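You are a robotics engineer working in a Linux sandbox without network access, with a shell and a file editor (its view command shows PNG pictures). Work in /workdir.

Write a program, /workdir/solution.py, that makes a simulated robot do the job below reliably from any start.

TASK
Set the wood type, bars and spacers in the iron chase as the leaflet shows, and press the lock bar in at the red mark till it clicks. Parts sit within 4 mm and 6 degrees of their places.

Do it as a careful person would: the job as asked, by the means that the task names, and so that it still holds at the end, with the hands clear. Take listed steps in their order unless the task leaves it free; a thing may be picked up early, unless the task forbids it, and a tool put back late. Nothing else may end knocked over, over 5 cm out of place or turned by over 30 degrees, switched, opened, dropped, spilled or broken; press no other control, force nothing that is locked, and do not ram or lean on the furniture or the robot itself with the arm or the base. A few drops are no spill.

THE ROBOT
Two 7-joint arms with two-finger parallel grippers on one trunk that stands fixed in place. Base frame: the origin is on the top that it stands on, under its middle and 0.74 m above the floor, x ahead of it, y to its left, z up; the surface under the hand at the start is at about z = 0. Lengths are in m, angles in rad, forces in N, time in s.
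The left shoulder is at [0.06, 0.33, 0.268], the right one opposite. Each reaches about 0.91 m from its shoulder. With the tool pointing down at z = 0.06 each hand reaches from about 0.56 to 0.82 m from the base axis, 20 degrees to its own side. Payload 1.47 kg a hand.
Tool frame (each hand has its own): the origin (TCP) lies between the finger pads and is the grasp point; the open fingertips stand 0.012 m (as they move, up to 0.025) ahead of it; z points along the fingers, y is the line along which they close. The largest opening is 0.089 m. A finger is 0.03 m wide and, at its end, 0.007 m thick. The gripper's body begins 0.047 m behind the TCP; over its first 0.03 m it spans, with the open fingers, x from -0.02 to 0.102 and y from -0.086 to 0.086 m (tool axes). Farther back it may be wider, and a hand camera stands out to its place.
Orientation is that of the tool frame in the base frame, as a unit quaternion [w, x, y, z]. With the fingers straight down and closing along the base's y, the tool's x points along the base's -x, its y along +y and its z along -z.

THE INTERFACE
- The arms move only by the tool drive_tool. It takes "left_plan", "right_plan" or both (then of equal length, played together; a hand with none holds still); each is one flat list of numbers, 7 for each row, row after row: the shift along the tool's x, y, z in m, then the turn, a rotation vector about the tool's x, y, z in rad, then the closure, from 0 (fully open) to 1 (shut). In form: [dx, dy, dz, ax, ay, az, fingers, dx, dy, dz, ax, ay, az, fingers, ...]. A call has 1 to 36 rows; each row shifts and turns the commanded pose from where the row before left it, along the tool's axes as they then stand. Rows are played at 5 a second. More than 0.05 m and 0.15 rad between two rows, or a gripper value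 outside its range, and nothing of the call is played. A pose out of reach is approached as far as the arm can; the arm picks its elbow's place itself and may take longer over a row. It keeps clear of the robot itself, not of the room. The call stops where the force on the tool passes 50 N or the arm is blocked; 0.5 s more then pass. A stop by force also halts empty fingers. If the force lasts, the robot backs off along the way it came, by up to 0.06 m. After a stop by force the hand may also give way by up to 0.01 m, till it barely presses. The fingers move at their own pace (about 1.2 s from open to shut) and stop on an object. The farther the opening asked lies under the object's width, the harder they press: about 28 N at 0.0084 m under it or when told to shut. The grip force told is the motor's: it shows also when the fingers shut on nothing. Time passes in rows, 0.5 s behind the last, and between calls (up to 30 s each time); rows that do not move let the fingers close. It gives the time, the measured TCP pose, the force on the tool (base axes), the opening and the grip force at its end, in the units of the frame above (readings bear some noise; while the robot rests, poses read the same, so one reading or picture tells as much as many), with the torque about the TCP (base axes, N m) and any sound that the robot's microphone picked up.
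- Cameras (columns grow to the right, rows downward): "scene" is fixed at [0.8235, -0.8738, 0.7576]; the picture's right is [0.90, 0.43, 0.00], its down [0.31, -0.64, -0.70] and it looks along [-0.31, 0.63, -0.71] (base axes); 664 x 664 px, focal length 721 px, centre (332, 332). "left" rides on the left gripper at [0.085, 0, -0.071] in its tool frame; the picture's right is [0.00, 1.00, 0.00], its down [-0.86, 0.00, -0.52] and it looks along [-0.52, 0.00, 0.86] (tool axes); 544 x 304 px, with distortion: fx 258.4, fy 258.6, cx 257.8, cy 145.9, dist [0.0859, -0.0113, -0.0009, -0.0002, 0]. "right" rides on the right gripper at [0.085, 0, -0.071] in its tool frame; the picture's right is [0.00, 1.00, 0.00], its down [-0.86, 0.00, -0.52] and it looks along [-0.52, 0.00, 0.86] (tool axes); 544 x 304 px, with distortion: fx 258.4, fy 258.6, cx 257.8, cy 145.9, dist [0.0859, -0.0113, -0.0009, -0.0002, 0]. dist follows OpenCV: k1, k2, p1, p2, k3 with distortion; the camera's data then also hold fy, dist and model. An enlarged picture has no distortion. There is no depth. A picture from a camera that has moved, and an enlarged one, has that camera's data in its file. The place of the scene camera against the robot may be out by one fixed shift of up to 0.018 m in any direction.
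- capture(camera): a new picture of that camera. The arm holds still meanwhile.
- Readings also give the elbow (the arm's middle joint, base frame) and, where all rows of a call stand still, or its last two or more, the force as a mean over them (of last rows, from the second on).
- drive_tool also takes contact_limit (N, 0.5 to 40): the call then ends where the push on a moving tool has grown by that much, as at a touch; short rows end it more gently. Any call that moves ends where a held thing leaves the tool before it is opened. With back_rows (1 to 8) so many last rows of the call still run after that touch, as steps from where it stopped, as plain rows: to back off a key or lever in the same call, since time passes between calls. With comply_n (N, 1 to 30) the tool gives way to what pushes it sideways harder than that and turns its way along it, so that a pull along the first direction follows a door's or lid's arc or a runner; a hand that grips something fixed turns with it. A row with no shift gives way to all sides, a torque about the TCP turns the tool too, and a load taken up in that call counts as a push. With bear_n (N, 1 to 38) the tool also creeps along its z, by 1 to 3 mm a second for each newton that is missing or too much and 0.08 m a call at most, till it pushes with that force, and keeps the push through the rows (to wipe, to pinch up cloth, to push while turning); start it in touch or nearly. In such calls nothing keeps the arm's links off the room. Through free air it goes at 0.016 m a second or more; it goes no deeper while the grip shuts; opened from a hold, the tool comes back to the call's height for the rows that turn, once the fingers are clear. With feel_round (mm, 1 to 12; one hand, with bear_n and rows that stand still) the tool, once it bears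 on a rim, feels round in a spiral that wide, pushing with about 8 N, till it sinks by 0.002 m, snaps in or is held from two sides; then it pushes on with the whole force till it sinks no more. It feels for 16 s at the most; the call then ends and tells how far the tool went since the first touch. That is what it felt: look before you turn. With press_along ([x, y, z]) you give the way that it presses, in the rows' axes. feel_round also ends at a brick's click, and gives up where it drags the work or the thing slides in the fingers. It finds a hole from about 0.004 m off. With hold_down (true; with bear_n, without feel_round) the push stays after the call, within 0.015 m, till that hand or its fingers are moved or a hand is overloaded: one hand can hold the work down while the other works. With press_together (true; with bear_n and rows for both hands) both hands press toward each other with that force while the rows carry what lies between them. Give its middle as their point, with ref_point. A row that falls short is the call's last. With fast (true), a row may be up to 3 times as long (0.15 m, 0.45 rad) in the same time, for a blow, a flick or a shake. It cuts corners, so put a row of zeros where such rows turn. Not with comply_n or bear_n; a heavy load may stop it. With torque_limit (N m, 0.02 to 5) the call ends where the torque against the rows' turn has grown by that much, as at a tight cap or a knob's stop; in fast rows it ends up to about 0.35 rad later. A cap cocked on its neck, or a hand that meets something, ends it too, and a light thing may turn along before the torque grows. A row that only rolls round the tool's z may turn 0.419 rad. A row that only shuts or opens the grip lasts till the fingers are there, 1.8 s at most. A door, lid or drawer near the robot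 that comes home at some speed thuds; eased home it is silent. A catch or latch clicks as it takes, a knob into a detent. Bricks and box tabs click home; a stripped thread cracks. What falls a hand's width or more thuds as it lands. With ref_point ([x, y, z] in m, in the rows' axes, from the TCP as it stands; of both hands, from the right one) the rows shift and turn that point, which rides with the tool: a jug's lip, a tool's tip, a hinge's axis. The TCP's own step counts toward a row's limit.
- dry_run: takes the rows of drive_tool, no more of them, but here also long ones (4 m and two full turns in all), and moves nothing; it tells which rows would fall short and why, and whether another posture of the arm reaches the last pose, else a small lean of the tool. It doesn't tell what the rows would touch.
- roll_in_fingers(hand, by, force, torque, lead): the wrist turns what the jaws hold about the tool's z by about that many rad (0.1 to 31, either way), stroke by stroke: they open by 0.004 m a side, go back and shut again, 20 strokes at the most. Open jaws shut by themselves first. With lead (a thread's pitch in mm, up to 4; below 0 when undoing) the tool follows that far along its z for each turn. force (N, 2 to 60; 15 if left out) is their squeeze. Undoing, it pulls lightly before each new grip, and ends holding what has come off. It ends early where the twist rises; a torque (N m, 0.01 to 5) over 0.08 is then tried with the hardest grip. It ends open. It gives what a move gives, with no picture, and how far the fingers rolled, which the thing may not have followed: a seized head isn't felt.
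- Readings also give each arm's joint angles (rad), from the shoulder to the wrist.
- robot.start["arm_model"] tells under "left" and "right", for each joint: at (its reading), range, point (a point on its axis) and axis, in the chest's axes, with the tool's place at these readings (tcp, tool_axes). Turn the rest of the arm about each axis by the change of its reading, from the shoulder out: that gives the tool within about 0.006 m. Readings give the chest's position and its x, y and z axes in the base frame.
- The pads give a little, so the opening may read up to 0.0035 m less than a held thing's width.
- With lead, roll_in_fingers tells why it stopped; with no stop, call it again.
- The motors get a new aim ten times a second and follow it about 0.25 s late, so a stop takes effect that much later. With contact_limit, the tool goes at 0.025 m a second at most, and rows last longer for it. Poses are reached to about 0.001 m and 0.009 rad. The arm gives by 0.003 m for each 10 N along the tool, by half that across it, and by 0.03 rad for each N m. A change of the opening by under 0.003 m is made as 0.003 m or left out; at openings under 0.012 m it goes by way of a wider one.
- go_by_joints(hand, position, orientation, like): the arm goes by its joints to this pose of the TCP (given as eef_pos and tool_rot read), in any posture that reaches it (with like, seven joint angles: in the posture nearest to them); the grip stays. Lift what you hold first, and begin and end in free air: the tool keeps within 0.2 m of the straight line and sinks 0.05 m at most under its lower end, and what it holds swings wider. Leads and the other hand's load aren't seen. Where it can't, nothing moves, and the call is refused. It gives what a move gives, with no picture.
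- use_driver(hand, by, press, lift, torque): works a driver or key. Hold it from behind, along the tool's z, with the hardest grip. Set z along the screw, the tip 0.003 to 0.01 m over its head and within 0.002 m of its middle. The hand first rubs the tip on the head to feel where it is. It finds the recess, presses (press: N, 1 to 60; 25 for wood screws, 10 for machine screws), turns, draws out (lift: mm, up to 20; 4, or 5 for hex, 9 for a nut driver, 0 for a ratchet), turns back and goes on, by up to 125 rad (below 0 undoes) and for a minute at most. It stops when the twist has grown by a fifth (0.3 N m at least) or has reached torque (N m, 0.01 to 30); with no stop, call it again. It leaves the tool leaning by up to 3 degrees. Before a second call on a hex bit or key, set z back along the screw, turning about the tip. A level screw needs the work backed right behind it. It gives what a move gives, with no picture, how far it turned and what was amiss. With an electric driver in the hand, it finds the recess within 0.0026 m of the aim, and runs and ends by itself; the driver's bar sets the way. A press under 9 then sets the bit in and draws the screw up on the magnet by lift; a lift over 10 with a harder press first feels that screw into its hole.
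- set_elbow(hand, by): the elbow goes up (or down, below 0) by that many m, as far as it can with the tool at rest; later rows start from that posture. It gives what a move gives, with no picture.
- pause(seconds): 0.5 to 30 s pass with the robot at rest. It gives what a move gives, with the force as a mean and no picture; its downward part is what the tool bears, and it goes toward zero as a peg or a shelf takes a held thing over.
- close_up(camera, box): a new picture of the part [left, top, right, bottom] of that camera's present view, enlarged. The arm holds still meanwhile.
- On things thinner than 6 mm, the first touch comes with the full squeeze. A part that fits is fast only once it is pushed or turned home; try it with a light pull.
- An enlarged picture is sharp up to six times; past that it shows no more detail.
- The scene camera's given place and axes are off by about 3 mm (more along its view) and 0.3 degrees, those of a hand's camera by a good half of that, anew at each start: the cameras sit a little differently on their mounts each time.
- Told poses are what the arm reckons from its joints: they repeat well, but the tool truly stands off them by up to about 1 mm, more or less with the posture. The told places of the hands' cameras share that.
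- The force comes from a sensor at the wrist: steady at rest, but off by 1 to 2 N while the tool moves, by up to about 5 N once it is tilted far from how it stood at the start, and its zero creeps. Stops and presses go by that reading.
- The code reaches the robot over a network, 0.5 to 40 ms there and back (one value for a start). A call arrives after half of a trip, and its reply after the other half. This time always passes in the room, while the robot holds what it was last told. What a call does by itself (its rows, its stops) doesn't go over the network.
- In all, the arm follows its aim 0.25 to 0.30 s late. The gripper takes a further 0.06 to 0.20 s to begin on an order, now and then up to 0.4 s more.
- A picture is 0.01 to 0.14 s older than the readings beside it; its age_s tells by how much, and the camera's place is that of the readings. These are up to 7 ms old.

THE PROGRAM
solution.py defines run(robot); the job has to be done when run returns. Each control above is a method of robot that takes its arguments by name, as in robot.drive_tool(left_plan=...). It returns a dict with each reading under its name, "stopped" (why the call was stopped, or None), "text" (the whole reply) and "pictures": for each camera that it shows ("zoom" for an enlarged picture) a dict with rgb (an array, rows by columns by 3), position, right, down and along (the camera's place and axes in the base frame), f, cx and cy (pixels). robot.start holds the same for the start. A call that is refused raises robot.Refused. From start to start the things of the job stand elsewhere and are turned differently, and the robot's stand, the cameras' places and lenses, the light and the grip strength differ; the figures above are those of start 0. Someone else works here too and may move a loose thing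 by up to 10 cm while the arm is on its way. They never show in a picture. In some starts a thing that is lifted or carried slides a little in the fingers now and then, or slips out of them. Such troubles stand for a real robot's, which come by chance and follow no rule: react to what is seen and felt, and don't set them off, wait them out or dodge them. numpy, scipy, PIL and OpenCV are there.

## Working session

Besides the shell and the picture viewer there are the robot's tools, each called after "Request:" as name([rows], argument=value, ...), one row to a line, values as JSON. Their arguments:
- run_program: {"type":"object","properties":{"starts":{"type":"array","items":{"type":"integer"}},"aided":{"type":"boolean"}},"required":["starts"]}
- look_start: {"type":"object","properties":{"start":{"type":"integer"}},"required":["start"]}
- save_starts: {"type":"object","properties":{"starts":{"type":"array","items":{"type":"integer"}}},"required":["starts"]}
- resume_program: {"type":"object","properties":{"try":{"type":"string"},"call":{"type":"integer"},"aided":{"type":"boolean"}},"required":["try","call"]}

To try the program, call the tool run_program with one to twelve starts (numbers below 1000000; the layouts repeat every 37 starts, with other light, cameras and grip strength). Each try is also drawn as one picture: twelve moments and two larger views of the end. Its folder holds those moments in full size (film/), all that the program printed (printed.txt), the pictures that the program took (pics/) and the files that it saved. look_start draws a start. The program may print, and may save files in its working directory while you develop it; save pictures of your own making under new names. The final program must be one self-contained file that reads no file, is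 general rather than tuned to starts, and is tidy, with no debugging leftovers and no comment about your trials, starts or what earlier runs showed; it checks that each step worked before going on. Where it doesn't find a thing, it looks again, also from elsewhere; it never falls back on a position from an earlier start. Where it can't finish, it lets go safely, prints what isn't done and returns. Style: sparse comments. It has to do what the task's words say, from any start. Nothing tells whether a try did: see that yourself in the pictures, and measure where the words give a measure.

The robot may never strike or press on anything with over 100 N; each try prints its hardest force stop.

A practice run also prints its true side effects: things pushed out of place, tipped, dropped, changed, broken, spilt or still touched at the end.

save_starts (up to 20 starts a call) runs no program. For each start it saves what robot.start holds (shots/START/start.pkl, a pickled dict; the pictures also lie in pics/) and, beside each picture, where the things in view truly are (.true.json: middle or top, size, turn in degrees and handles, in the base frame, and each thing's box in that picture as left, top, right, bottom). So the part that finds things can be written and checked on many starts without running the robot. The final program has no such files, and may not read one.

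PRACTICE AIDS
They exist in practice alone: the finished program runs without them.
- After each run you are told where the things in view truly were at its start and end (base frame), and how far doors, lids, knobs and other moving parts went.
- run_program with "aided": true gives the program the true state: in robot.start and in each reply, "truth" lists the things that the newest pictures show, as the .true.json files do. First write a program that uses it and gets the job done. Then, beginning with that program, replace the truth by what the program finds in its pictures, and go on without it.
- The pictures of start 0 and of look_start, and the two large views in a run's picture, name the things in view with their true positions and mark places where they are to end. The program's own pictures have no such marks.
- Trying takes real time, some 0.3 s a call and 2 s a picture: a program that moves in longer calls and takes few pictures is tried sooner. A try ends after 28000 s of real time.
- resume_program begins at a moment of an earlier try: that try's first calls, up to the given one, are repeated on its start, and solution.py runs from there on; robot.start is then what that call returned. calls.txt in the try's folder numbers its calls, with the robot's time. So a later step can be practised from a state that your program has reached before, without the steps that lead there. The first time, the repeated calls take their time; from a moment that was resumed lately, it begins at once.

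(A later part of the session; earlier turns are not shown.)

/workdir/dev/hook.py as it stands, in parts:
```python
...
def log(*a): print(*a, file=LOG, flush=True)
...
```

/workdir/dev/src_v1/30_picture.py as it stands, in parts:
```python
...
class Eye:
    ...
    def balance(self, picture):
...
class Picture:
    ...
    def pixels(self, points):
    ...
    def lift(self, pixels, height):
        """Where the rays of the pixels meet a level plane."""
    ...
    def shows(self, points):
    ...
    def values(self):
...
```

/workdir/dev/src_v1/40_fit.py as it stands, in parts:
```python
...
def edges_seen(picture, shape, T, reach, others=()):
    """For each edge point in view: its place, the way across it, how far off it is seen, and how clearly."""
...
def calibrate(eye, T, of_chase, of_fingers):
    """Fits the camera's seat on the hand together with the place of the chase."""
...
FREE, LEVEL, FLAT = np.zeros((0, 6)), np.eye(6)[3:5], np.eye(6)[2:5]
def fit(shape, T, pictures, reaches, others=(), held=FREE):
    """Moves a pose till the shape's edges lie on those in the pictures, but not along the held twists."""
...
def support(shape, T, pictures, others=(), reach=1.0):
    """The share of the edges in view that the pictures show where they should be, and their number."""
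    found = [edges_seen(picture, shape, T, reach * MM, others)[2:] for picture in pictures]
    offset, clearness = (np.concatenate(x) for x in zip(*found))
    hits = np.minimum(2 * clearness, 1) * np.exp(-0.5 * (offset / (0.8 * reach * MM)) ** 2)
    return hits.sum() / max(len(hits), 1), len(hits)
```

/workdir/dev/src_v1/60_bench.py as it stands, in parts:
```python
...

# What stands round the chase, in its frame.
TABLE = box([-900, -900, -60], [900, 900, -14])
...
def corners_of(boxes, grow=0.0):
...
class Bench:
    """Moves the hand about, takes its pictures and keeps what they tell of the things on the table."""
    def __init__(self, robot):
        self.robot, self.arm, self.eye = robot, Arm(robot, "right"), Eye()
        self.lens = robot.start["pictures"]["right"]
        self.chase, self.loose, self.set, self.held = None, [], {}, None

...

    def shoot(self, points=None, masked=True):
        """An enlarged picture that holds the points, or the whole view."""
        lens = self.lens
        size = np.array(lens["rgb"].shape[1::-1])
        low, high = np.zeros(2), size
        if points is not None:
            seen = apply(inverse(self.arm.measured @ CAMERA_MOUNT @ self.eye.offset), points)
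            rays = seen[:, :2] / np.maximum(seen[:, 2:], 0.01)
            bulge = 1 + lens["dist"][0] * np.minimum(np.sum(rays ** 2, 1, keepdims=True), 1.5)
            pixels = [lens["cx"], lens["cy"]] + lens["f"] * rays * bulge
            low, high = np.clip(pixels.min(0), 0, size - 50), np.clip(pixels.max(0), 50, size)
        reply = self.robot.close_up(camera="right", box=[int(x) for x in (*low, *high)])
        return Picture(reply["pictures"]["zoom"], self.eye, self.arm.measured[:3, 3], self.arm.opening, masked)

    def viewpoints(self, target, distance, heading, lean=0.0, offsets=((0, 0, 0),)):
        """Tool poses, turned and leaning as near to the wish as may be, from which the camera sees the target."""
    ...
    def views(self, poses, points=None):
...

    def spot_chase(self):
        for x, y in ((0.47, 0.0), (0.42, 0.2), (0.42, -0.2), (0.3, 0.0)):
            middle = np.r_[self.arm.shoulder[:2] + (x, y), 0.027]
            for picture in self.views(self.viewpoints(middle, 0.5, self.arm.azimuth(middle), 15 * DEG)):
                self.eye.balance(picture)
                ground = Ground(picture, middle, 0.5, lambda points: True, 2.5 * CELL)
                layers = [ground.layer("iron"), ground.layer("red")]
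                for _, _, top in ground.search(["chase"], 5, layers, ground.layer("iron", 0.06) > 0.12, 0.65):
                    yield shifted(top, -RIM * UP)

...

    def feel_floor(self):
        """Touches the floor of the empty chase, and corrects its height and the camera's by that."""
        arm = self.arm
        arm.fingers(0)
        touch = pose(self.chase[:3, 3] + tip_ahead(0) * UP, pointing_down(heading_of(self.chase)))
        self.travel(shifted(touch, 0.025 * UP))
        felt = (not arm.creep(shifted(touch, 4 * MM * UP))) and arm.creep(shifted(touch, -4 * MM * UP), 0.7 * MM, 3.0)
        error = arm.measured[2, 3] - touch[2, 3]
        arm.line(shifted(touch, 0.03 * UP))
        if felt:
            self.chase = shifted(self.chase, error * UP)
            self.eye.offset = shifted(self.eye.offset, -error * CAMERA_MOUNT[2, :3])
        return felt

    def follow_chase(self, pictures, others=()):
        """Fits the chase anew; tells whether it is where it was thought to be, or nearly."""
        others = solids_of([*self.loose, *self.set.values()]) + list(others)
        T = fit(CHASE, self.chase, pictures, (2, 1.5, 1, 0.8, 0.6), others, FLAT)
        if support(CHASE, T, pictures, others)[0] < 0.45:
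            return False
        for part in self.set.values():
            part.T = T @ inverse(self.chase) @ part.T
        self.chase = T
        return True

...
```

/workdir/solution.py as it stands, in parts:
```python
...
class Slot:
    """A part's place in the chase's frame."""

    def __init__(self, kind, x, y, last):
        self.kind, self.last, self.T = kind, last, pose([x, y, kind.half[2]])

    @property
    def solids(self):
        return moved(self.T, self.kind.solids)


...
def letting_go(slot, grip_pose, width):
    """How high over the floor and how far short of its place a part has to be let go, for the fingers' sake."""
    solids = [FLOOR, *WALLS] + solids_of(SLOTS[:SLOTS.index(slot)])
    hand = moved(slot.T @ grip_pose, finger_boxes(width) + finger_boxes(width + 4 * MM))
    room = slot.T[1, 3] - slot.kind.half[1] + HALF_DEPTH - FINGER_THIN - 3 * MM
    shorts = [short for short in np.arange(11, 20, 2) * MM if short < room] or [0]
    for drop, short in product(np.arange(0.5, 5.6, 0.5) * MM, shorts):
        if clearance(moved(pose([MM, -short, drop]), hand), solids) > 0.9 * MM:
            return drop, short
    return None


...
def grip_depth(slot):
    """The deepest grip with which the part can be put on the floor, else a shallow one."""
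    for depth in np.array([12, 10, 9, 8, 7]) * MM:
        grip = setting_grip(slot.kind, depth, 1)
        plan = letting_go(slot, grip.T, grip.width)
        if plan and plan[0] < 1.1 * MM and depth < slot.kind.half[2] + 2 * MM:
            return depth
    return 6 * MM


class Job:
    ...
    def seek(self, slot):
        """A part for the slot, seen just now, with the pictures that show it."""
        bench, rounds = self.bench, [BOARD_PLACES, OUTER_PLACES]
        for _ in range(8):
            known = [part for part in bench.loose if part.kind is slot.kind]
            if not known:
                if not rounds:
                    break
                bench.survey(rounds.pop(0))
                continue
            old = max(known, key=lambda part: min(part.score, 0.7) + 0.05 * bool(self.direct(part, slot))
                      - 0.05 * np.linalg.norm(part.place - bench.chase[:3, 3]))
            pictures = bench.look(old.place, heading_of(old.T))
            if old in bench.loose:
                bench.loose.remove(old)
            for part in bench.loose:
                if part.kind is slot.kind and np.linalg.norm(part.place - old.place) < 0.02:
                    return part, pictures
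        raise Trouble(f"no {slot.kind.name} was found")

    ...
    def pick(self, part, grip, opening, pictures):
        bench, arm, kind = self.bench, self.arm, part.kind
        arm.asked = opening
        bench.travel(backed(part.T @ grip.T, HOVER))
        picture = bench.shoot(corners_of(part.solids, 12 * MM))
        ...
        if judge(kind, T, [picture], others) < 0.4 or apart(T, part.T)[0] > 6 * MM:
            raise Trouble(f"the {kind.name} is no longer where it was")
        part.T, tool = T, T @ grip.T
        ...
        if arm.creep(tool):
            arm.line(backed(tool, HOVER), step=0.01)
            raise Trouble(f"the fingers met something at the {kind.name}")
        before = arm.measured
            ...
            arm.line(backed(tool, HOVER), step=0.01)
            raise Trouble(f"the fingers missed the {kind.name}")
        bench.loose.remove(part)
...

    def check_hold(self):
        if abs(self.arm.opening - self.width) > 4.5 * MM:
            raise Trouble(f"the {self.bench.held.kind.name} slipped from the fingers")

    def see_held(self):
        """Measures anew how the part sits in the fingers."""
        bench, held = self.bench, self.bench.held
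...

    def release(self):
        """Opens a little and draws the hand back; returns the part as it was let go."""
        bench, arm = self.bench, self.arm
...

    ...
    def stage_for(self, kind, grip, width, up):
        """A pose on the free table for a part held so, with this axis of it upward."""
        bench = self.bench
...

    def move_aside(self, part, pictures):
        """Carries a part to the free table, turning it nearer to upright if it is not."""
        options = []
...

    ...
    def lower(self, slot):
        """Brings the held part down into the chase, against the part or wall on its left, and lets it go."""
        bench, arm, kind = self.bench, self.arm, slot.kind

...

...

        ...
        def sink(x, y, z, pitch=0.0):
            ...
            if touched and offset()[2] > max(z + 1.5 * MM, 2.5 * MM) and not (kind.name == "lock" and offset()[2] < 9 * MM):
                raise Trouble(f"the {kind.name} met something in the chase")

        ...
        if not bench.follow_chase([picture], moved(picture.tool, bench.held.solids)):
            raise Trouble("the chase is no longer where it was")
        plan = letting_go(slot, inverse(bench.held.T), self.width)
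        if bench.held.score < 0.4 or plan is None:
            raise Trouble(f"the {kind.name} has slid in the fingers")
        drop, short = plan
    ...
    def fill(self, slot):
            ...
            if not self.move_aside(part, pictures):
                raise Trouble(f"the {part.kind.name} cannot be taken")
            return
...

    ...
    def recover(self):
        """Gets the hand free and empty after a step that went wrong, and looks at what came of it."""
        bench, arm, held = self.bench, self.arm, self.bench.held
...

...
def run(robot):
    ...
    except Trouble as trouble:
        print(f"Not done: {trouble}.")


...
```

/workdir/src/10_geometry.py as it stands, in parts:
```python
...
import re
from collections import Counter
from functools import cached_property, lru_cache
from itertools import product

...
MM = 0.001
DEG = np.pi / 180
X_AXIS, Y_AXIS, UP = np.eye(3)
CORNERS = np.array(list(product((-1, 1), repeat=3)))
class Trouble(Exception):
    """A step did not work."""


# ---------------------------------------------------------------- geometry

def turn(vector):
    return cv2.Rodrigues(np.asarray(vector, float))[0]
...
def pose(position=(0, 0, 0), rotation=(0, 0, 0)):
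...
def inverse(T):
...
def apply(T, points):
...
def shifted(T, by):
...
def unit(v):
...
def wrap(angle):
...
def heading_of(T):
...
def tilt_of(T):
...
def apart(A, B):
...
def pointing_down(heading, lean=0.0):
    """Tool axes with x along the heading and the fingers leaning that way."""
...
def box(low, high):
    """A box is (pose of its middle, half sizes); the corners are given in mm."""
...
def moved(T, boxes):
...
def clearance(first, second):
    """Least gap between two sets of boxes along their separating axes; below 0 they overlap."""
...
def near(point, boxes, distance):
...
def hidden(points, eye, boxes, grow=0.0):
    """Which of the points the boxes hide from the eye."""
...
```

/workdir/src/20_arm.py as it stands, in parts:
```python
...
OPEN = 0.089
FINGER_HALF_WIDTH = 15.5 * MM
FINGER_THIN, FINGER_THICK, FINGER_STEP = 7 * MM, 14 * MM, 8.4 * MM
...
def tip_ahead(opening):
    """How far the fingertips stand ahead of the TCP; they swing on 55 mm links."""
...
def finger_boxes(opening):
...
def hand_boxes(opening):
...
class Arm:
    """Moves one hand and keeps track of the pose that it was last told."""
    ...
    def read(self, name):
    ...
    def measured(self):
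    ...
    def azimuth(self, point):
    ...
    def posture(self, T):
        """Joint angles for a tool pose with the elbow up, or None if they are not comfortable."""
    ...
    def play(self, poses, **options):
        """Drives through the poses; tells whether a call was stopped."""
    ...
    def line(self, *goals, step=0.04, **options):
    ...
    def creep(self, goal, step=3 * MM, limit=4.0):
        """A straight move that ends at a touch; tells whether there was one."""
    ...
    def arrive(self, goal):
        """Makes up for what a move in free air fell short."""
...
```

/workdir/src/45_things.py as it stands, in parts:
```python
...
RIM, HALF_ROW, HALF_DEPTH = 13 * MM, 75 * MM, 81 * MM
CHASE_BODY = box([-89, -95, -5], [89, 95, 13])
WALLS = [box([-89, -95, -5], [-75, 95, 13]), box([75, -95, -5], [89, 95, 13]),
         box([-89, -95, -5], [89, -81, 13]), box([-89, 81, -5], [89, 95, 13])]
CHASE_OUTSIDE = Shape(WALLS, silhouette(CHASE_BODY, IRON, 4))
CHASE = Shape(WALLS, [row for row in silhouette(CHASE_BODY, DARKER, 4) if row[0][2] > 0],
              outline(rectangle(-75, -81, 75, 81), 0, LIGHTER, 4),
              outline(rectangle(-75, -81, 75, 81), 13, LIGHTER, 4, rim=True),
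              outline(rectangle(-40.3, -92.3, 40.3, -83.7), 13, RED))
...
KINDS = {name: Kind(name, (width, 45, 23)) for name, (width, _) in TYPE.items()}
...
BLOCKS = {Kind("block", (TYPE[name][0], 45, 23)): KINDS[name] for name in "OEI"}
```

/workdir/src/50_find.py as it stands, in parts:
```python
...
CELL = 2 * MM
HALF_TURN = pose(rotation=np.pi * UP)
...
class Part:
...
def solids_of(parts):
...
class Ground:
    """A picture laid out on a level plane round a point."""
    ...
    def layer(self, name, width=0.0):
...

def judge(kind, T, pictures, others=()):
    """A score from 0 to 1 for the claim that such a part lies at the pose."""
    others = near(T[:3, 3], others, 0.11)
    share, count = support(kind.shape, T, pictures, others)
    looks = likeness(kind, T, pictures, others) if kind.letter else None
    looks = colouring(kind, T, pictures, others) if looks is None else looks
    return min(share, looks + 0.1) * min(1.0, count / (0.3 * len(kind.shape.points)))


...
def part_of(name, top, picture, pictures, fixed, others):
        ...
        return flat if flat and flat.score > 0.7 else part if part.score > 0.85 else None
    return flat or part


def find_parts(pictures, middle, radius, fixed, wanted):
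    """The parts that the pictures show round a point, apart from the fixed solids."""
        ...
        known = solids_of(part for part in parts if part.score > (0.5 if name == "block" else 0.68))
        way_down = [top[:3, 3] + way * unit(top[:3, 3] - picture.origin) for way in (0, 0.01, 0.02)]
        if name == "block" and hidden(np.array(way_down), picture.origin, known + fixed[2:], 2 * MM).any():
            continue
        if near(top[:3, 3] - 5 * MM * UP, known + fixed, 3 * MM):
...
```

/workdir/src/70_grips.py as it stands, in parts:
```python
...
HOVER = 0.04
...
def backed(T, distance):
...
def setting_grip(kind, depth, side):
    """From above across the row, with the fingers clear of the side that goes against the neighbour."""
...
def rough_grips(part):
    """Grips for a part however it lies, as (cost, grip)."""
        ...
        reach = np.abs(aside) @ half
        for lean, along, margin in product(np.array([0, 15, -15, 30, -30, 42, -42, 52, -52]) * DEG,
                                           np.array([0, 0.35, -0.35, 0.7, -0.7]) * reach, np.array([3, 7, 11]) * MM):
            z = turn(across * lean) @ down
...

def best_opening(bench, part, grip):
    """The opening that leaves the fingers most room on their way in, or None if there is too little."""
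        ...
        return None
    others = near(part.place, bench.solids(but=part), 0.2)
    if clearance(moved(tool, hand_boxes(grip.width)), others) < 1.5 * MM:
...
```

```bash
cd /workdir; cat > dev/ed.py <<'EOF'
def sub(f,a,b,n=1):
    f='/workdir/src/'+f if '/' not in f else f
    s=open(f).read(); assert s.count(a)>=1,(f,a); assert n==0 or s.count(a)==n,(f,a,s.count(a)); open(f,'w').write(s.replace(a,b))
def between(f,a,b,new):
    f='/workdir/src/'+f if '/' not in f else f
    s=open(f).read(); i=s.index(a); j=s.index(b,i) if b else len(s); open(f,'w').write(s[:i]+new+s[j:])
EOF
cd dev; python3 - <<'EOF'
from ed import *
f='50_find.py'
sub(f,'''        way_down = [top[:3, 3] + way * unit(top[:3, 3] - picture.origin) for way in (0, 0.01, 0.02)]
        if name == "block" and hidden(np.array(way_down), picture.origin, known + fixed[2:], 2 * MM).any():
''','''        behind = picture.lift(picture.pixels(top[None, :3, 3]), top[2, 3] - 12 * MM)
        if name == "block" and hidden(behind, picture.origin, known + fixed, 2 * MM)[0]:
''')
sub(f,'''    return flat or part
''','''    return flat if flat and flat.score > 0.45 else part
''')
sub(f,'''def judge(kind, T, pictures, others=()):
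    """A score from 0 to 1 for the claim that such a part lies at the pose."""
    others = near(T[:3, 3], others, 0.11)
    share, count = support(kind.shape, T, pictures, others)
''','''def judge(kind, T, pictures, others=(), shape=None):
    """A score from 0 to 1 for the claim that such a part lies at the pose."""
    others, shape = near(T[:3, 3], others, 0.11), shape or kind.shape
    share, count = support(shape, T, pictures, others)
''')
sub(f,'count / (0.3 * len(kind.shape.points)))','count / (0.3 * len(shape.points)))')
sub('40_fit.py','''    found = [edges_seen(picture, shape, T, reach * MM, others)[2:] for picture in pictures]
''','''    found = [edges_seen(picture, shape, T, reach * MM, others)[2:] for picture in pictures] + [([], [])]
''')
f='60_bench.py'
between(f,'# What stands round','SIGHT =','''# What stands round the chase, in the frame that the chase has at first.
TABLE = box([-900, -900, -60], [900, 900, -14])
BOARD = box([-390, -122, -14], [390, 152, -5])
LEAFLET = moved(pose([0, 0.165, -0.014], [-37 * DEG, 0, 0]), [box([-135, 0, 0], [345, 150, 290])])
PAINTS = box([-900, 290, -14], [900, 900, 220])
ROOM = [TABLE, BOARD, PAINTS, *LEAFLET]
OVER_LOOSE_PARTS = box([-900, -900, -14], [900, 900, 19])
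FLOOR = box([-75, -81, -5], [75, 81, 0])

''')
between(f,'        self.chase, self.loose, self.set','    def shoot','''        self.room, self.chase, self.loose, self.set, self.held = None, None, [], {}, None

    @property
    def fixed(self):
        return [] if self.room is None else moved(self.room, ROOM) + moved(self.chase, [FLOOR, *WALLS])

    def solids(self, but=None):
        return self.fixed + solids_of(part for part in [*self.loose, *self.set.values()] if part is not but)

    def near_chase(self, point, margin):
        return np.all(np.abs(apply(inverse(self.chase), point)[:2]) < CHASE_BODY[1][:2] + margin)

    def travel(self, goal):
        """Takes the hand over all that may lie about, no higher than it must, to a pose in free air."""
        arm = self.arm
        solids = self.solids() + ([] if self.room is None else moved(self.room, [OVER_LOOSE_PARTS]))
        body = hand_boxes(max(arm.opening, arm.asked)) + (self.held.solids if self.held else [])
        for rise in (0, 0.01, 0.02, 0.035, 0.06, 0.1, 0.15, 0.22):
            top = max(arm.aim[2, 3], goal[2, 3]) + rise
            up, over = (shifted(T, (top - T[2, 3]) * UP) for T in (arm.aim, goal))
            if all(clearance(moved(T, body), solids) > 5 * MM for T in arm.way(up, over, 0.015, True)):
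                break
        rising = arm.way(arm.aim, up, 0.03) + [up] if top > arm.aim[2, 3] + MM else []
        sinking = [over] + arm.way(over, goal, 0.03) if top > goal[2, 3] + MM else []
        if arm.play(rising + arm.way(up, over, 0.03, True) + sinking + [goal]):
            raise Trouble("the hand was stopped on its way")
        arm.arrive(goal)

''')
between(f,'    def spot_chase','    def feel_floor','''    def two_views(self, target, distance, heading, lean, points=None):
        across = 0.27 * distance * np.array([-np.sin(heading), np.cos(heading), 0])
        return self.views(self.viewpoints(target, distance, heading, lean, (across, -across)), points)

    def nearer(self, heading):
        """The heading or its opposite, whichever is nearer to the tool's."""
        return heading + np.pi * (abs(wrap(heading - heading_of(self.arm.aim))) > np.pi / 2)

    def spot_chase(self):
        for x, y in ((0.47, 0.0), (0.42, 0.2), (0.42, -0.2), (0.3, 0.0)) * 2:
            middle = np.r_[self.arm.shoulder[:2] + (x, y), 0.027]
            for picture in self.views(self.viewpoints(middle, 0.5, self.arm.azimuth(middle), 15 * DEG)):
                self.eye.balance(picture)
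                ground = Ground(picture, middle, 0.5, lambda points: True, 2.5 * CELL)
                layers = [ground.layer("iron"), ground.layer("red")]
                for _, _, top in ground.search(["chase"], 5, layers, ground.layer("iron", 0.06) > 0.12, 0.65):
                    yield shifted(top, -RIM * UP)

    def find_chase(self):
        """Finds the chase, and learns from it and from the fingertips how the camera sits."""
        for guess in self.spot_chase():
            self.room = self.chase = guess
            of_chase, heading = [], heading_of(guess)
            for spin, distance in ((0, 0.24), (0, 0.16), (90, 0.3), (180, 0.24), (-75, 0.32)):
                poses = self.viewpoints(apply(guess, RIM * UP), distance, heading + spin * DEG)
                of_chase += self.views(poses, corners_of(moved(guess, [CHASE_BODY]), 12 * MM))
            for T in self.viewpoints(apply(guess, [0, -0.25, 0]), 0.22, heading - 90 * DEG):
                self.travel(T)
            tips = [apply(self.arm.measured, [0, side * OPEN / 2, tip_ahead(OPEN)]) for side in (-1, 1)]
            of_fingers = [self.shoot(tip + CORNERS * 20 * MM, masked=False) for tip in tips]
            self.room = self.chase = calibrate(self.eye, guess, of_chase, of_fingers)
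            if support(CHASE, self.chase, of_chase)[0] > 0.55 and self.feel_floor():
                return
            self.room, self.eye.offset = None, np.eye(4)
        raise Trouble("the chase was not found")

''')
sub(f,'''            self.chase = shifted(self.chase, error * UP)
''','''            self.room = self.chase = shifted(self.chase, error * UP)
''')
between(f,'    def follow_chase',None,'''    def move_chase(self, T):
        for part in self.set.values():
            part.T = T @ inverse(self.chase) @ part.T
        self.chase = T

    def follow_chase(self, pictures, others=(), reaches=(2, 1.5, 1, 0.8, 0.6)):
        """Fits the chase anew; tells whether it is where it was thought to be, or nearly."""
        others = solids_of([*self.loose, *self.set.values()]) + list(others)
        T = fit(CHASE, self.chase, pictures, reaches, others, FLAT)
        found = support(CHASE, T, pictures, others)[0] > 0.5
        if found:
            self.move_chase(T)
        return found

    def view_chase(self, margin=5 * MM):
        return self.two_views(apply(self.chase, RIM * UP), 0.22, self.nearer(heading_of(self.chase)), 30 * DEG,
                              corners_of(moved(self.chase, [CHASE_BODY]), margin))

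    def find_chase_again(self):
        for guess in self.spot_chase():
            self.move_chase(shifted(guess, (self.room[2, 3] - guess[2, 3]) * UP))
            pictures = self.view_chase(15 * MM)
            self.move_chase(fit(CHASE_OUTSIDE, self.chase, pictures, (12, 9, 6, 5, 4, 3, 2), held=FLAT))
            if self.follow_chase(pictures):
                return pictures
        raise Trouble("the chase was not found again")

    def look(self, target, heading, distance=0.22, lean=15 * DEG):
        """Looks at a place from two sides and renews what is known of the loose parts at its height."""
        pictures = self.two_views(target, distance, heading, lean)
        middle = np.r_[target[:2], max(self.chase[2, 3] + 15 * MM, target[2] + 8 * MM)]

        def in_view(part):
            corners = corners_of(part.solids)
            return (pictures and corners[:, 2].max() > middle[2] - 15 * MM
                    and all(picture.shows(corners).mean() > 0.7 for picture in pictures))

        def wanted(points):
            return apply(inverse(self.room), points)[..., 1] < 0.2

        found = find_parts(pictures, middle, distance, self.fixed + solids_of(self.set.values()), wanted)
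        self.loose = [part for part in self.loose if not in_view(part)]
        for part in found:
            rivals = [other for other in self.loose if clearance(part.solids, other.solids) < -4 * MM]
            if in_view(part) or not rivals:
                self.loose = [other for other in self.loose if other not in rivals] + [part]
        return pictures

    def look_round(self, place, spin=0.0):
        self.look(place, self.nearer(heading_of(self.room) + spin), 0.29)
''')
sub('70_grips.py','np.array([0, 15, -15, 30, -30, 42, -42, 52, -52]) * DEG','np.array([0, 15, -15, 30, -30, 36, -36, 44, -44, 54, -54]) * DEG')
sub('70_grips.py','np.array([3, 7, 11]) * MM):','np.array([3, 7, 11, 15]) * MM):')
EOF
cat > /workdir/src/80_job.py <<'EOF'

# ---------------------------------------------------------------- the forme

FORME = (["bar"], ["spacer", *"NEPO", "spacer"], ["bar"], [*"OIDUTS"], ["bar"], ["lock"])
GAP = 0.4 * MM


class Slot:
    """A part's place in the chase's frame."""

    def __init__(self, kind, x, y, last):
        self.kind, self.last, self.T = kind, last, pose([x, y, kind.half[2]])

    @property
    def solids(self):
        return moved(self.T, self.kind.solids)


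def lay_out():
    slots, back = [], HALF_DEPTH - MM
    for row in FORME:
        kinds = [KINDS[name] for name in row]
        left = -(sum(kind.size[0] + GAP for kind in kinds) - GAP) / 2
        for i, kind in enumerate(kinds):
            slots.append(Slot(kind, left + kind.half[0], back - kind.half[1], i == len(kinds) - 1))
            left += kind.size[0] + GAP
        back -= kinds[0].size[1] + GAP
    return slots


SLOTS = lay_out()
LOCK = SLOTS[-1]


def letting_go(slot, grip_pose, width):
    """How high over the floor and how far short of its place a part has to be let go, for the fingers' sake."""
    solids = [FLOOR, *WALLS] + solids_of(SLOTS[:SLOTS.index(slot)])
    hand = moved(slot.T @ grip_pose, finger_boxes(width) + finger_boxes(width + 4 * MM))
    room = slot.T[1, 3] - slot.kind.half[1] + HALF_DEPTH - FINGER_THIN - 3 * MM
    shorts = [short for short in np.arange(11, 20, 2) * MM if short < room] or [0]
    for drop, short in product(np.arange(0.5, 5.6, 0.5) * MM, shorts):
        if clearance(moved(pose([MM, -short, drop]), hand), solids) > 0.9 * MM:
            return drop, short
    return None


@lru_cache(None)
def grip_depth(slot):
    """The deepest grip with which the part can be put on the floor, else a shallow one."""
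    for depth in np.array([12, 10, 9, 8, 7]) * MM:
        grip = setting_grip(slot.kind, depth, 1)
        plan = letting_go(slot, grip.T, grip.width)
        if plan and plan[0] < 1.1 * MM and depth < slot.kind.half[2] + 2 * MM:
            return depth
    return 6 * MM


# ---------------------------------------------------------------- the job

BOARD_PLACES = [(x, 0.015, 0) for x in (0.32, 0.17, -0.17, -0.32)]
OUTER_PLACES = [(-0.45, 0.03, 0), (0.43, 0, 0), (0.3, -0.17, 0), (0.1, -0.2, 0), (-0.1, -0.2, 0), (-0.27, -0.13, 0),
                (-0.3, 0.17, 0)]
CHASE_PLACES = [(0, 0, 0), (0, 0, 0.03)]
STAGES = [(x, y) for y in (-0.185, -0.245) for x in (0.15, 0.05, 0.25, -0.05)]
BACK, LEFT = 0.0, np.pi / 2
TRIES = 12


class Job:
    def __init__(self, robot):
        self.robot, self.bench = robot, Bench(robot)
        self.arm, self.width, self.locked = self.bench.arm, 0.0, False
        self.tries, self.pushes = Counter(), Counter()

    def park_other_hand(self):
        other = Arm(self.robot, "left")
        high = shifted(other.aim, (0.42 - other.aim[2, 3]) * UP)
        other.line(high, high, pose(np.r_[other.shoulder[:2] + (0.27, 0.03), 0.42], high[:3, :3]))

    def error(self, slot, T):
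        """How far a pose is off the slot: along x, y and z of the chase, and turned."""
        local = inverse(self.bench.chase @ slot.T) @ T
        ways = 1 + slot.kind.two_way
        return np.r_[local[:3, 3], wrap(ways * heading_of(local)) / ways]

    # ------------------------------------------------------------ taking

    def seek(self, slot):
        """A part that is or may be the one for the slot, seen just now, with the pictures that show it."""
        bench = self.bench

        def candidates():
            return [part for part in bench.loose
                    if part.kind is slot.kind or (slot.kind.letter and part.kind in BLOCKS)]

        def merit(part):
            return (min(part.score, 0.65) + 0.05 * bool(self.direct(part, slot)) - 0.2 * part.toppled
                    - 0.05 * np.linalg.norm(part.place - bench.chase[:3, 3]) + 0.2 * bench.near_chase(part.place, 0))

        places = [*apply(bench.room, BOARD_PLACES), *apply(bench.chase, CHASE_PLACES), *apply(bench.room, OUTER_PLACES)]
        search = [(place, spin) for spin in (0, np.pi / 2) for place in places]
        for _ in range(len(search) + 6):
            if not candidates():
                if not search:
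                    break
                bench.look_round(*search.pop(0))
                continue
            old = max(candidates(), key=merit)
            if old.toppled and abs(old.T[2, 2]) < 0.7:
                pictures = bench.look(old.place, np.arctan2(old.T[1, 2], old.T[0, 2]) + np.pi, lean=0)
            else:
                pictures = bench.look(old.place, bench.nearer(heading_of(old.T)))
            if old in bench.loose:
                bench.loose.remove(old)
            for part in candidates():
                if np.linalg.norm(part.place - old.place) < 0.02:
                    return part, pictures
        raise Hopeless(f"no {slot.kind.name} was found")

    def direct(self, part, slot):
        """A grip with which the part can go straight into the slot: (turn of the part, grip, opening) or None."""
        bench, options = self.bench, []
        if part.toppled or part.kind is not slot.kind:
            return None
        for flip, side in product((np.eye(4), HALF_TURN)[:1 + part.kind.two_way], (1, -1)):
            grip = setting_grip(part.kind, grip_depth(slot), side)
            if self.arm.posture(bench.chase @ slot.T @ grip.T) is None:
                continue
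            opening = best_opening(bench, Part(part.kind, part.T @ flip), grip, part)
            if opening:
                spin = abs(wrap(heading_of(part.T @ flip @ grip.T) - heading_of(self.arm.aim)))
                options.append((opening / MM - spin + side, flip, grip, opening))
        return max(options, key=lambda option: option[0])[1:] if options else None

    def pick(self, part, grip, opening, pictures):
        bench, arm, kind = self.bench, self.arm, part.kind
        arm.asked = opening
        bench.travel(backed(part.T @ grip.T, HOVER))
        picture = bench.shoot(corners_of(part.solids, 12 * MM))
        others = near(part.place, bench.solids(but=part), 0.11)
        flat = np.abs(part.T[2, :3]).max() > 0.99999
        T = fit(kind.shape, part.T, [picture] + pictures * (not flat), (2.5, 2, 1.5, 1, 1), others, FLAT if flat else FREE)
        if judge(kind, T, [picture], others) < 0.4 or apart(T, part.T)[0] > 6 * MM:
            raise Trouble(f"the {kind.name} is no longer where it was")
        part.T, tool = T, T @ grip.T
        arm.line(backed(tool, 0.75 * HOVER))
        if arm.creep(tool):
            arm.line(backed(tool, HOVER), step=0.01)
            raise Trouble(f"the fingers met something at the {kind.name}")
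        before = arm.measured
        arm.fingers(grip.width - 12 * MM)
        if not -4.5 * MM < arm.opening - grip.width < 2.5 * MM:
            arm.fingers(opening)
            arm.line(backed(tool, HOVER), step=0.01)
            raise Trouble(f"the fingers missed the {kind.name}")
        bench.loose.remove(part)
        bench.held, self.width = Part(kind, inverse(grip.T)), grip.width
        bench.held.T[[0, 2], 3] = (inverse(before) @ T)[[0, 2], 3]
        arm.line(shifted(tool, 8 * MM * UP), shifted(backed(tool, 0.01), 0.02 * UP), step=0.008)
        self.check_hold()

    @property
    def holding(self):
        return self.bench.held and abs(self.arm.opening - self.width) < 5 * MM

    def check_hold(self):
        if not self.holding:
            raise Trouble(f"the {self.bench.held.kind.name} slipped from the fingers")

    def see_held(self):
        """Measures anew how the part sits in the fingers."""
        bench, held = self.bench, self.bench.held
        self.check_hold()
        picture = bench.shoot()
        tool = picture.tool
        kept = np.kron(np.eye(2), tool[:3, :3].T)[2:5]
        T = fit(held.kind.shape, tool @ held.T, [picture], (2, 1.5, 1, 0.8, 0.6, 0.6), held=kept)
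        held.score = judge(held.kind, T, [picture]) * (apart(T, tool @ held.T)[0] < 2 * MM)
        held.T = inverse(tool) @ T
        return picture

    def release(self):
        """Opens a little and draws the hand back; returns the part as it was let go."""
        bench, arm = self.bench, self.arm
        part = Part(bench.held.kind, arm.measured @ bench.held.T)
        arm.fingers(self.width + 4 * MM)
        bench.held = None
        arm.line(backed(arm.aim, 0.025), step=0.008)
        return part

    # ------------------------------------------------------------ taking anew

    def stage_for(self, kind, grip, width, up):
        """A pose on the free table for a part held so, with this axis of it upward."""
        bench = self.bench
        solids = bench.solids()
        things = [solid for solid in solids if solid[1][0] < 0.5]
        axis = np.cross(up, UP)
        lying = turn((unit(axis) if axis.any() else X_AXIS) * np.arccos(up[2]))
        spins = (0, 180) if kind.long else (0, 180, 90, -90, 45, -45, 135, -135)
        options = []
        for (x, y), spin in product(STAGES, spins):
            T = bench.room @ pose([x, y, np.abs(up) @ kind.half - 14 * MM], turn(spin * DEG * UP) @ lying)
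            tool = T @ grip
            if (clearance(moved(T, kind.solids), things) > 0.035
                    and clearance(moved(tool, hand_boxes(width + 4 * MM)), solids) > MM
                    and (q := self.arm.posture(tool)) is not None):
                options.append((abs(q[4]) + 3 * max(0, 0.6 - q[5]) + 0.3 * abs(q[6]) + abs(q[3] - 2), T))
        return min(options, key=lambda option: option[0])[1] if options else None

    def move_aside(self, part, pictures):
        """Carries a part to the free table, turning it nearer to upright if it is not."""
        options = []
        for cost, grip in rough_grips(part):
            ups = [up for up in np.r_[np.eye(3), -np.eye(3)] if abs(up @ grip.T[:3, 1]) < 0.1 and -up @ grip.T[:3, 2] > 0.45]
            options += [(cost - 6 * up[2] - 2 * np.log(-up @ grip.T[:3, 2]), grip, up) for up in ups
                        if up[2] > part.T[2, 2] + 0.5 or not part.toppled and up[2] > 0.5]
        for _, grip, up in sorted(options, key=lambda option: option[0]):
            opening = best_opening(self.bench, part, grip, part)
            stage = self.stage_for(part.kind, grip.T, grip.width, up) if opening else None
            if stage is not None:
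                self.pick(part, grip, opening, pictures)
                self.put_down(stage)
                return True
        return False

    def put_down(self, stage):
        bench, arm = self.bench, self.arm
        tool = stage @ inverse(bench.held.T)
        bench.travel(shifted(tool, 0.02 * UP))
        self.check_hold()
        arm.creep(shifted(tool, -6 * MM * UP), 2 * MM, 3.0)
        self.check_hold()
        bench.loose.append(Part(self.release().kind, stage))

    def put_back(self):
        """Lays what the hand holds on the free table."""
        held = self.bench.held
        upward = (self.arm.aim @ held.T)[2, :3]
        up = np.sign(upward) * (np.abs(upward) == np.abs(upward).max())
        stage = self.stage_for(held.kind, inverse(held.T), self.width, up)
        if stage is None:
            raise Trouble(f"there is no room to put the {held.kind.name} down")
        self.put_down(stage)

    # ------------------------------------------------------------ setting

    def lower(self, slot):
        """Brings the held part down into the chase, against the part or wall on its left, and lets it go."""
        bench, arm, kind = self.bench, self.arm, slot.kind

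        def tool(x, y, z, pitch=0.0):
            return bench.chase @ shifted(slot.T, [x, y, z]) @ pose(rotation=-pitch * Y_AXIS) @ inverse(bench.held.T)

        def offset():
            return self.error(slot, arm.measured @ bench.held.T)[:3]

        def slide(x, y, z, pitch=0.0):
            goal = tool(x, y, z, pitch)
            way = unit(bench.chase[:3, :3].T @ (goal[:3, 3] - arm.aim[:3, 3]))
            touched = arm.creep(goal, MM, 3.0)
            self.check_hold()
            return (offset() - 0.3 * MM * way)[:2] if touched else (x, y)

        def sink(x, y, z, pitch=0.0):
            touched = arm.creep(tool(x, y, z, pitch), 2 * MM)
            self.check_hold()
            if touched and offset()[2] > (9 * MM if slot is LOCK and z < 9 * MM else max(z + 1.5 * MM, 2.5 * MM)):
                raise Trouble(f"the {kind.name} met something in the chase")

        bench.travel(tool(3 * MM, -13 * MM * (slot is not LOCK), 0.03))
        picture = self.see_held()
        if not bench.follow_chase([picture], moved(picture.tool, bench.held.solids)):
            raise Trouble("the chase is no longer where it was")
        plan = letting_go(slot, inverse(bench.held.T), self.width)
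        if bench.held.score < 0.4 or plan is None:
            raise Trouble(f"the {kind.name} has slid in the fingers")
        drop, short = plan
        x, y, over_rim = 3 * MM, -short if short else -2.5 * MM, RIM + 1.5 * MM
        arm.line(tool(x, y, 0.026))
        if kind.long:
            x, pitch = 2 * MM, 2.5 * DEG
            if not short:
                sink(x, y, over_rim)
                x, y = slide(x, 0.6 * MM, over_rim)
            sink(x, y, RIM + 0.5 * MM, pitch)
            x, _ = slide(-0.6 * MM, y, RIM + 0.5 * MM, pitch)
            sink(x, y, RIM - 2.5 * MM)
            sink(x, y, drop)
        elif slot.last:
            sink(x, y, over_rim)
            x, _ = slide(-MM, y, over_rim)
            sink(x, y, drop)
        else:
            sink(x, y, drop)
            slide(-0.6 * MM, y, drop)
        part = self.release()
        part.T = pose(np.r_[part.place[:2], bench.chase[2, 3] + kind.half[2]], heading_of(part.T) * UP)
        bench.set[slot] = part

    def push(self, slot, toward):
        """Pushes a part home with the fingers, toward the back or the left of the chase."""
        bench, arm, part = self.bench, self.arm, self.bench.set[slot]
        frame = bench.chase @ pose(rotation=toward * UP)
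        place = apply(inverse(frame), part.place)
        way = apply(inverse(frame) @ bench.chase, slot.T[:3, 3])[1] + MM - place[1]
        others = moved(inverse(frame), bench.solids(but=part))
        heading = np.round(heading_of(inverse(frame) @ arm.aim) / np.pi) * np.pi
        high = part.kind.size[2] - FINGER_STEP + MM
        # (turn of the tool, opening, height of the tips): with the fingers' flat, with their edges, with one finger
        styles = [(90, 0.06, 4 * MM) if part.kind.long else (0, 0, high), (90, 0, 5.5 * MM), (0, 0.033, high)]
        for (spin, opening, tips), aside, flip in product(styles, np.array([0, 3, -3, 6, -6, 9, -9]) * MM, (0, np.pi)):
            behind = part.kind.half[int(toward == BACK)] + (FINGER_HALF_WIDTH if spin else opening / 2 + FINGER_THIN)
            touch = pose([place[0] + aside, place[1] - behind, tips + tip_ahead(opening)],
                         pointing_down(heading + spin * DEG + flip))
            start, end = shifted(touch, -1.8 * MM * Y_AXIS), shifted(touch, way * Y_AXIS)
            fingers = [solid for T in (start, shifted(end, -3.5 * MM * Y_AXIS)) for solid in moved(T, hand_boxes(opening))]
            if clearance(fingers, others) > 0.9 * MM and arm.posture(frame @ start) is not None:
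                break
        else:
            return
        arm.fingers(opening)
        bench.travel(frame @ shifted(start, (0.031 - tips) * UP))
        if not arm.creep(frame @ start):
            arm.creep(frame @ end, 1.5 * MM)
            reached = apply(inverse(frame), arm.measured[:3, 3])[1] - touch[1, 3]
            part.T = pose(apply(frame, place + max(reached, 0) * Y_AXIS), bench.chase[:3, :3])
            arm.line(shifted(arm.aim, -2 * MM * frame[:3, 1]))
        arm.line(shifted(arm.aim, 0.03 * UP), step=0.01)

    def inspect(self):
        """Measures the set parts anew; those that are not seated near their places count as loose again."""
        bench = self.bench
        pictures = bench.view_chase()
        if not bench.follow_chase(pictures):
            pictures = bench.find_chase_again()
        strays = []
        for slot, part in bench.set.items():
            kind, others = part.kind, near(part.place, bench.solids(but=part), 0.11)
            for reaches in ((2, 1.5, 1, 0.8, 0.8), (5, 4, 3, 2, 1.5, 1, 0.8, 0.8)):
                T = fit(kind.top, part.T, pictures, reaches, others, FLAT)
                score = judge(kind, T, pictures, others, kind.top)
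                if score > 0.6:
                    break
            part.T, part.score = T, score
            if score < 0.45 or not self.pushable(slot, part):
                strays.append(slot)
        for slot in strays:
            bench.loose.append(bench.set.pop(slot))

    def pushable(self, slot, part):
        """Whether the part stands on the floor of the chase where pushing brings it into the slot."""
        x, y, z, angle = self.error(slot, part.T)
        return (part.kind is slot.kind and tilt_of(part.T) < 3 * DEG and abs(z) < 2 * MM
                and -4 * MM < x < 9 * MM and -0.03 < y < 5 * MM and abs(angle) < 12 * DEG)

    def wanted_push(self, slot):
        x, y, _, angle = self.error(slot, self.bench.set[slot].T)
        if slot is LOCK or self.pushes[slot] >= 4:
            return None
        if x > (2.5 * MM if slot.last else 0.9 * MM) and not slot.kind.long and y > -1.2 * MM:
            return LEFT
        return BACK if y < -1.2 * MM or abs(angle) > 4 * DEG else None

    def fill(self, slot):
        """Takes the next step toward getting a part into the slot."""
        bench = self.bench
        part, pictures = self.seek(slot)
        if self.pushable(slot, part):
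            bench.loose.remove(part)
            bench.set[slot] = part
        elif way := self.direct(part, slot):
            flip, grip, opening = way
            part.T = part.T @ flip
            self.pick(part, grip, opening, pictures)
            self.lower(slot)
            self.pushes[slot] = 0
        else:
            nearest = sorted(bench.loose, key=lambda other: clearance(other.solids, part.solids))
            if not any(self.move_aside(other, pictures) for other in nearest[:4]
                       if clearance(other.solids, part.solids) < 0.04):
                raise Trouble(f"the {part.kind.name} cannot be taken")

    def press(self):
        """Presses on the lock bar's red rib, harder and harder till it clicks."""
        bench, arm = self.bench, self.arm
        self.inspect()
        if len(bench.set) < len(SLOTS):
            return
        part = bench.set[LOCK]
        top = pose(part.place + (part.kind.half[2] + tip_ahead(0)) * UP, pointing_down(bench.nearer(heading_of(part.T))))
        arm.fingers(0)
        bench.travel(shifted(top, 0.016 * UP))
        clicks = arm.clicks
        if arm.creep(shifted(top, -6 * MM * UP), MM):
            for force in (10, 18, 25, 32, 38):
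                if arm.clicks == clicks:
                    arm.play([arm.aim] * 10, bear_n=force)
            if arm.clicks == clicks:
                arm.creep(shifted(arm.aim, -0.025 * UP), 0.7 * MM, 40.0)
        arm.line(shifted(arm.aim, 0.04 * UP), step=0.01)
        self.locked = arm.clicks > clicks
        if not self.locked:
            raise Trouble("the lock bar did not click")

    # ------------------------------------------------------------ the whole

    def step(self):
        for slot in SLOTS:
            if slot not in self.bench.set:
                return self.attempt(slot, self.fill, slot)
            if (toward := self.wanted_push(slot)) is not None:
                self.pushes[slot] += 1
                self.push(slot, toward)
                return self.inspect()
        self.attempt("pressing", self.press)

    def attempt(self, name, action, *arguments):
        self.tries[name] += 1
        if self.tries[name] > TRIES:
            raise Hopeless("a step failed again and again")
        action(*arguments)

    def recover(self):
        """Gets the hand free and empty after a step that went wrong, and looks at what came of it."""
        bench, arm = self.bench, self.arm
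        where = apply(arm.measured, [0, 0, 0.02])
        if where[2] < 0.08:
            arm.line(shifted(arm.aim, 0.03 * UP), step=0.01)
        if self.holding:
            self.put_back()
        else:
            bench.held = None
            bench.look_round(np.r_[where[:2], bench.chase[2, 3]])
        if bench.near_chase(where, 0.06):
            self.inspect()

    def work(self):
        action = self.step
        while not self.locked:
            try:
                action()
                action = self.step
            except (Trouble, self.robot.Refused):
                self.tries["recovering"] += 0.25
                if self.tries["recovering"] > TRIES:
                    raise Hopeless("too many steps failed")
                action = self.recover

    def leave(self):
        """Empties the hand and takes it up, clear of the work."""
        arm = self.arm
        with suppress(Trouble, self.robot.Refused):
            if self.holding:
                self.put_back()
        arm.line(shifted(arm.aim, max(0.2 - arm.aim[2, 3], 0) * UP))

    def left_undone(self):
        errors = {slot: self.error(slot, part.T) for slot, part in self.bench.set.items()}
        undone = [f"the {slot.kind.name} (part {i}) is not in its place" for i, slot in enumerate(SLOTS, 1)
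                  if slot not in errors or np.hypot(*errors[slot][:2]) > 4 * MM or abs(errors[slot][3]) > 6 * DEG]
        return undone + ["the lock bar has not clicked"] * (not self.locked)


def run(robot):
    job = Job(robot)
    try:
        job.park_other_hand()
        job.bench.find_chase()
        for place in apply(job.bench.room, BOARD_PLACES):
            job.bench.look_round(place)
        job.work()
        job.inspect()
    except (Trouble, Hopeless, robot.Refused) as reason:
        print(f"Stopped: {reason}.")
    job.leave()
    undone = job.left_undone()
    print("Not done: " + "; ".join(undone) + "." if undone else "The forme is set and the lock bar has clicked.")
EOF
python3 - <<'EOF'
from ed import *
sub('10_geometry.py','from collections import Counter\n','from collections import Counter\nfrom contextlib import suppress\n')
sub('10_geometry.py','''    """A step did not work."""
''','''    """A step did not work."""


class Hopeless(Exception):
    """The job cannot be finished."""
''')
sub('70_grips.py','def best_opening(bench, part, grip):','def best_opening(bench, part, grip, but):')
sub('70_grips.py','bench.solids(but=part), 0.2)','bench.solids(but), 0.2)')
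EOF
```

```text
(no output)
```

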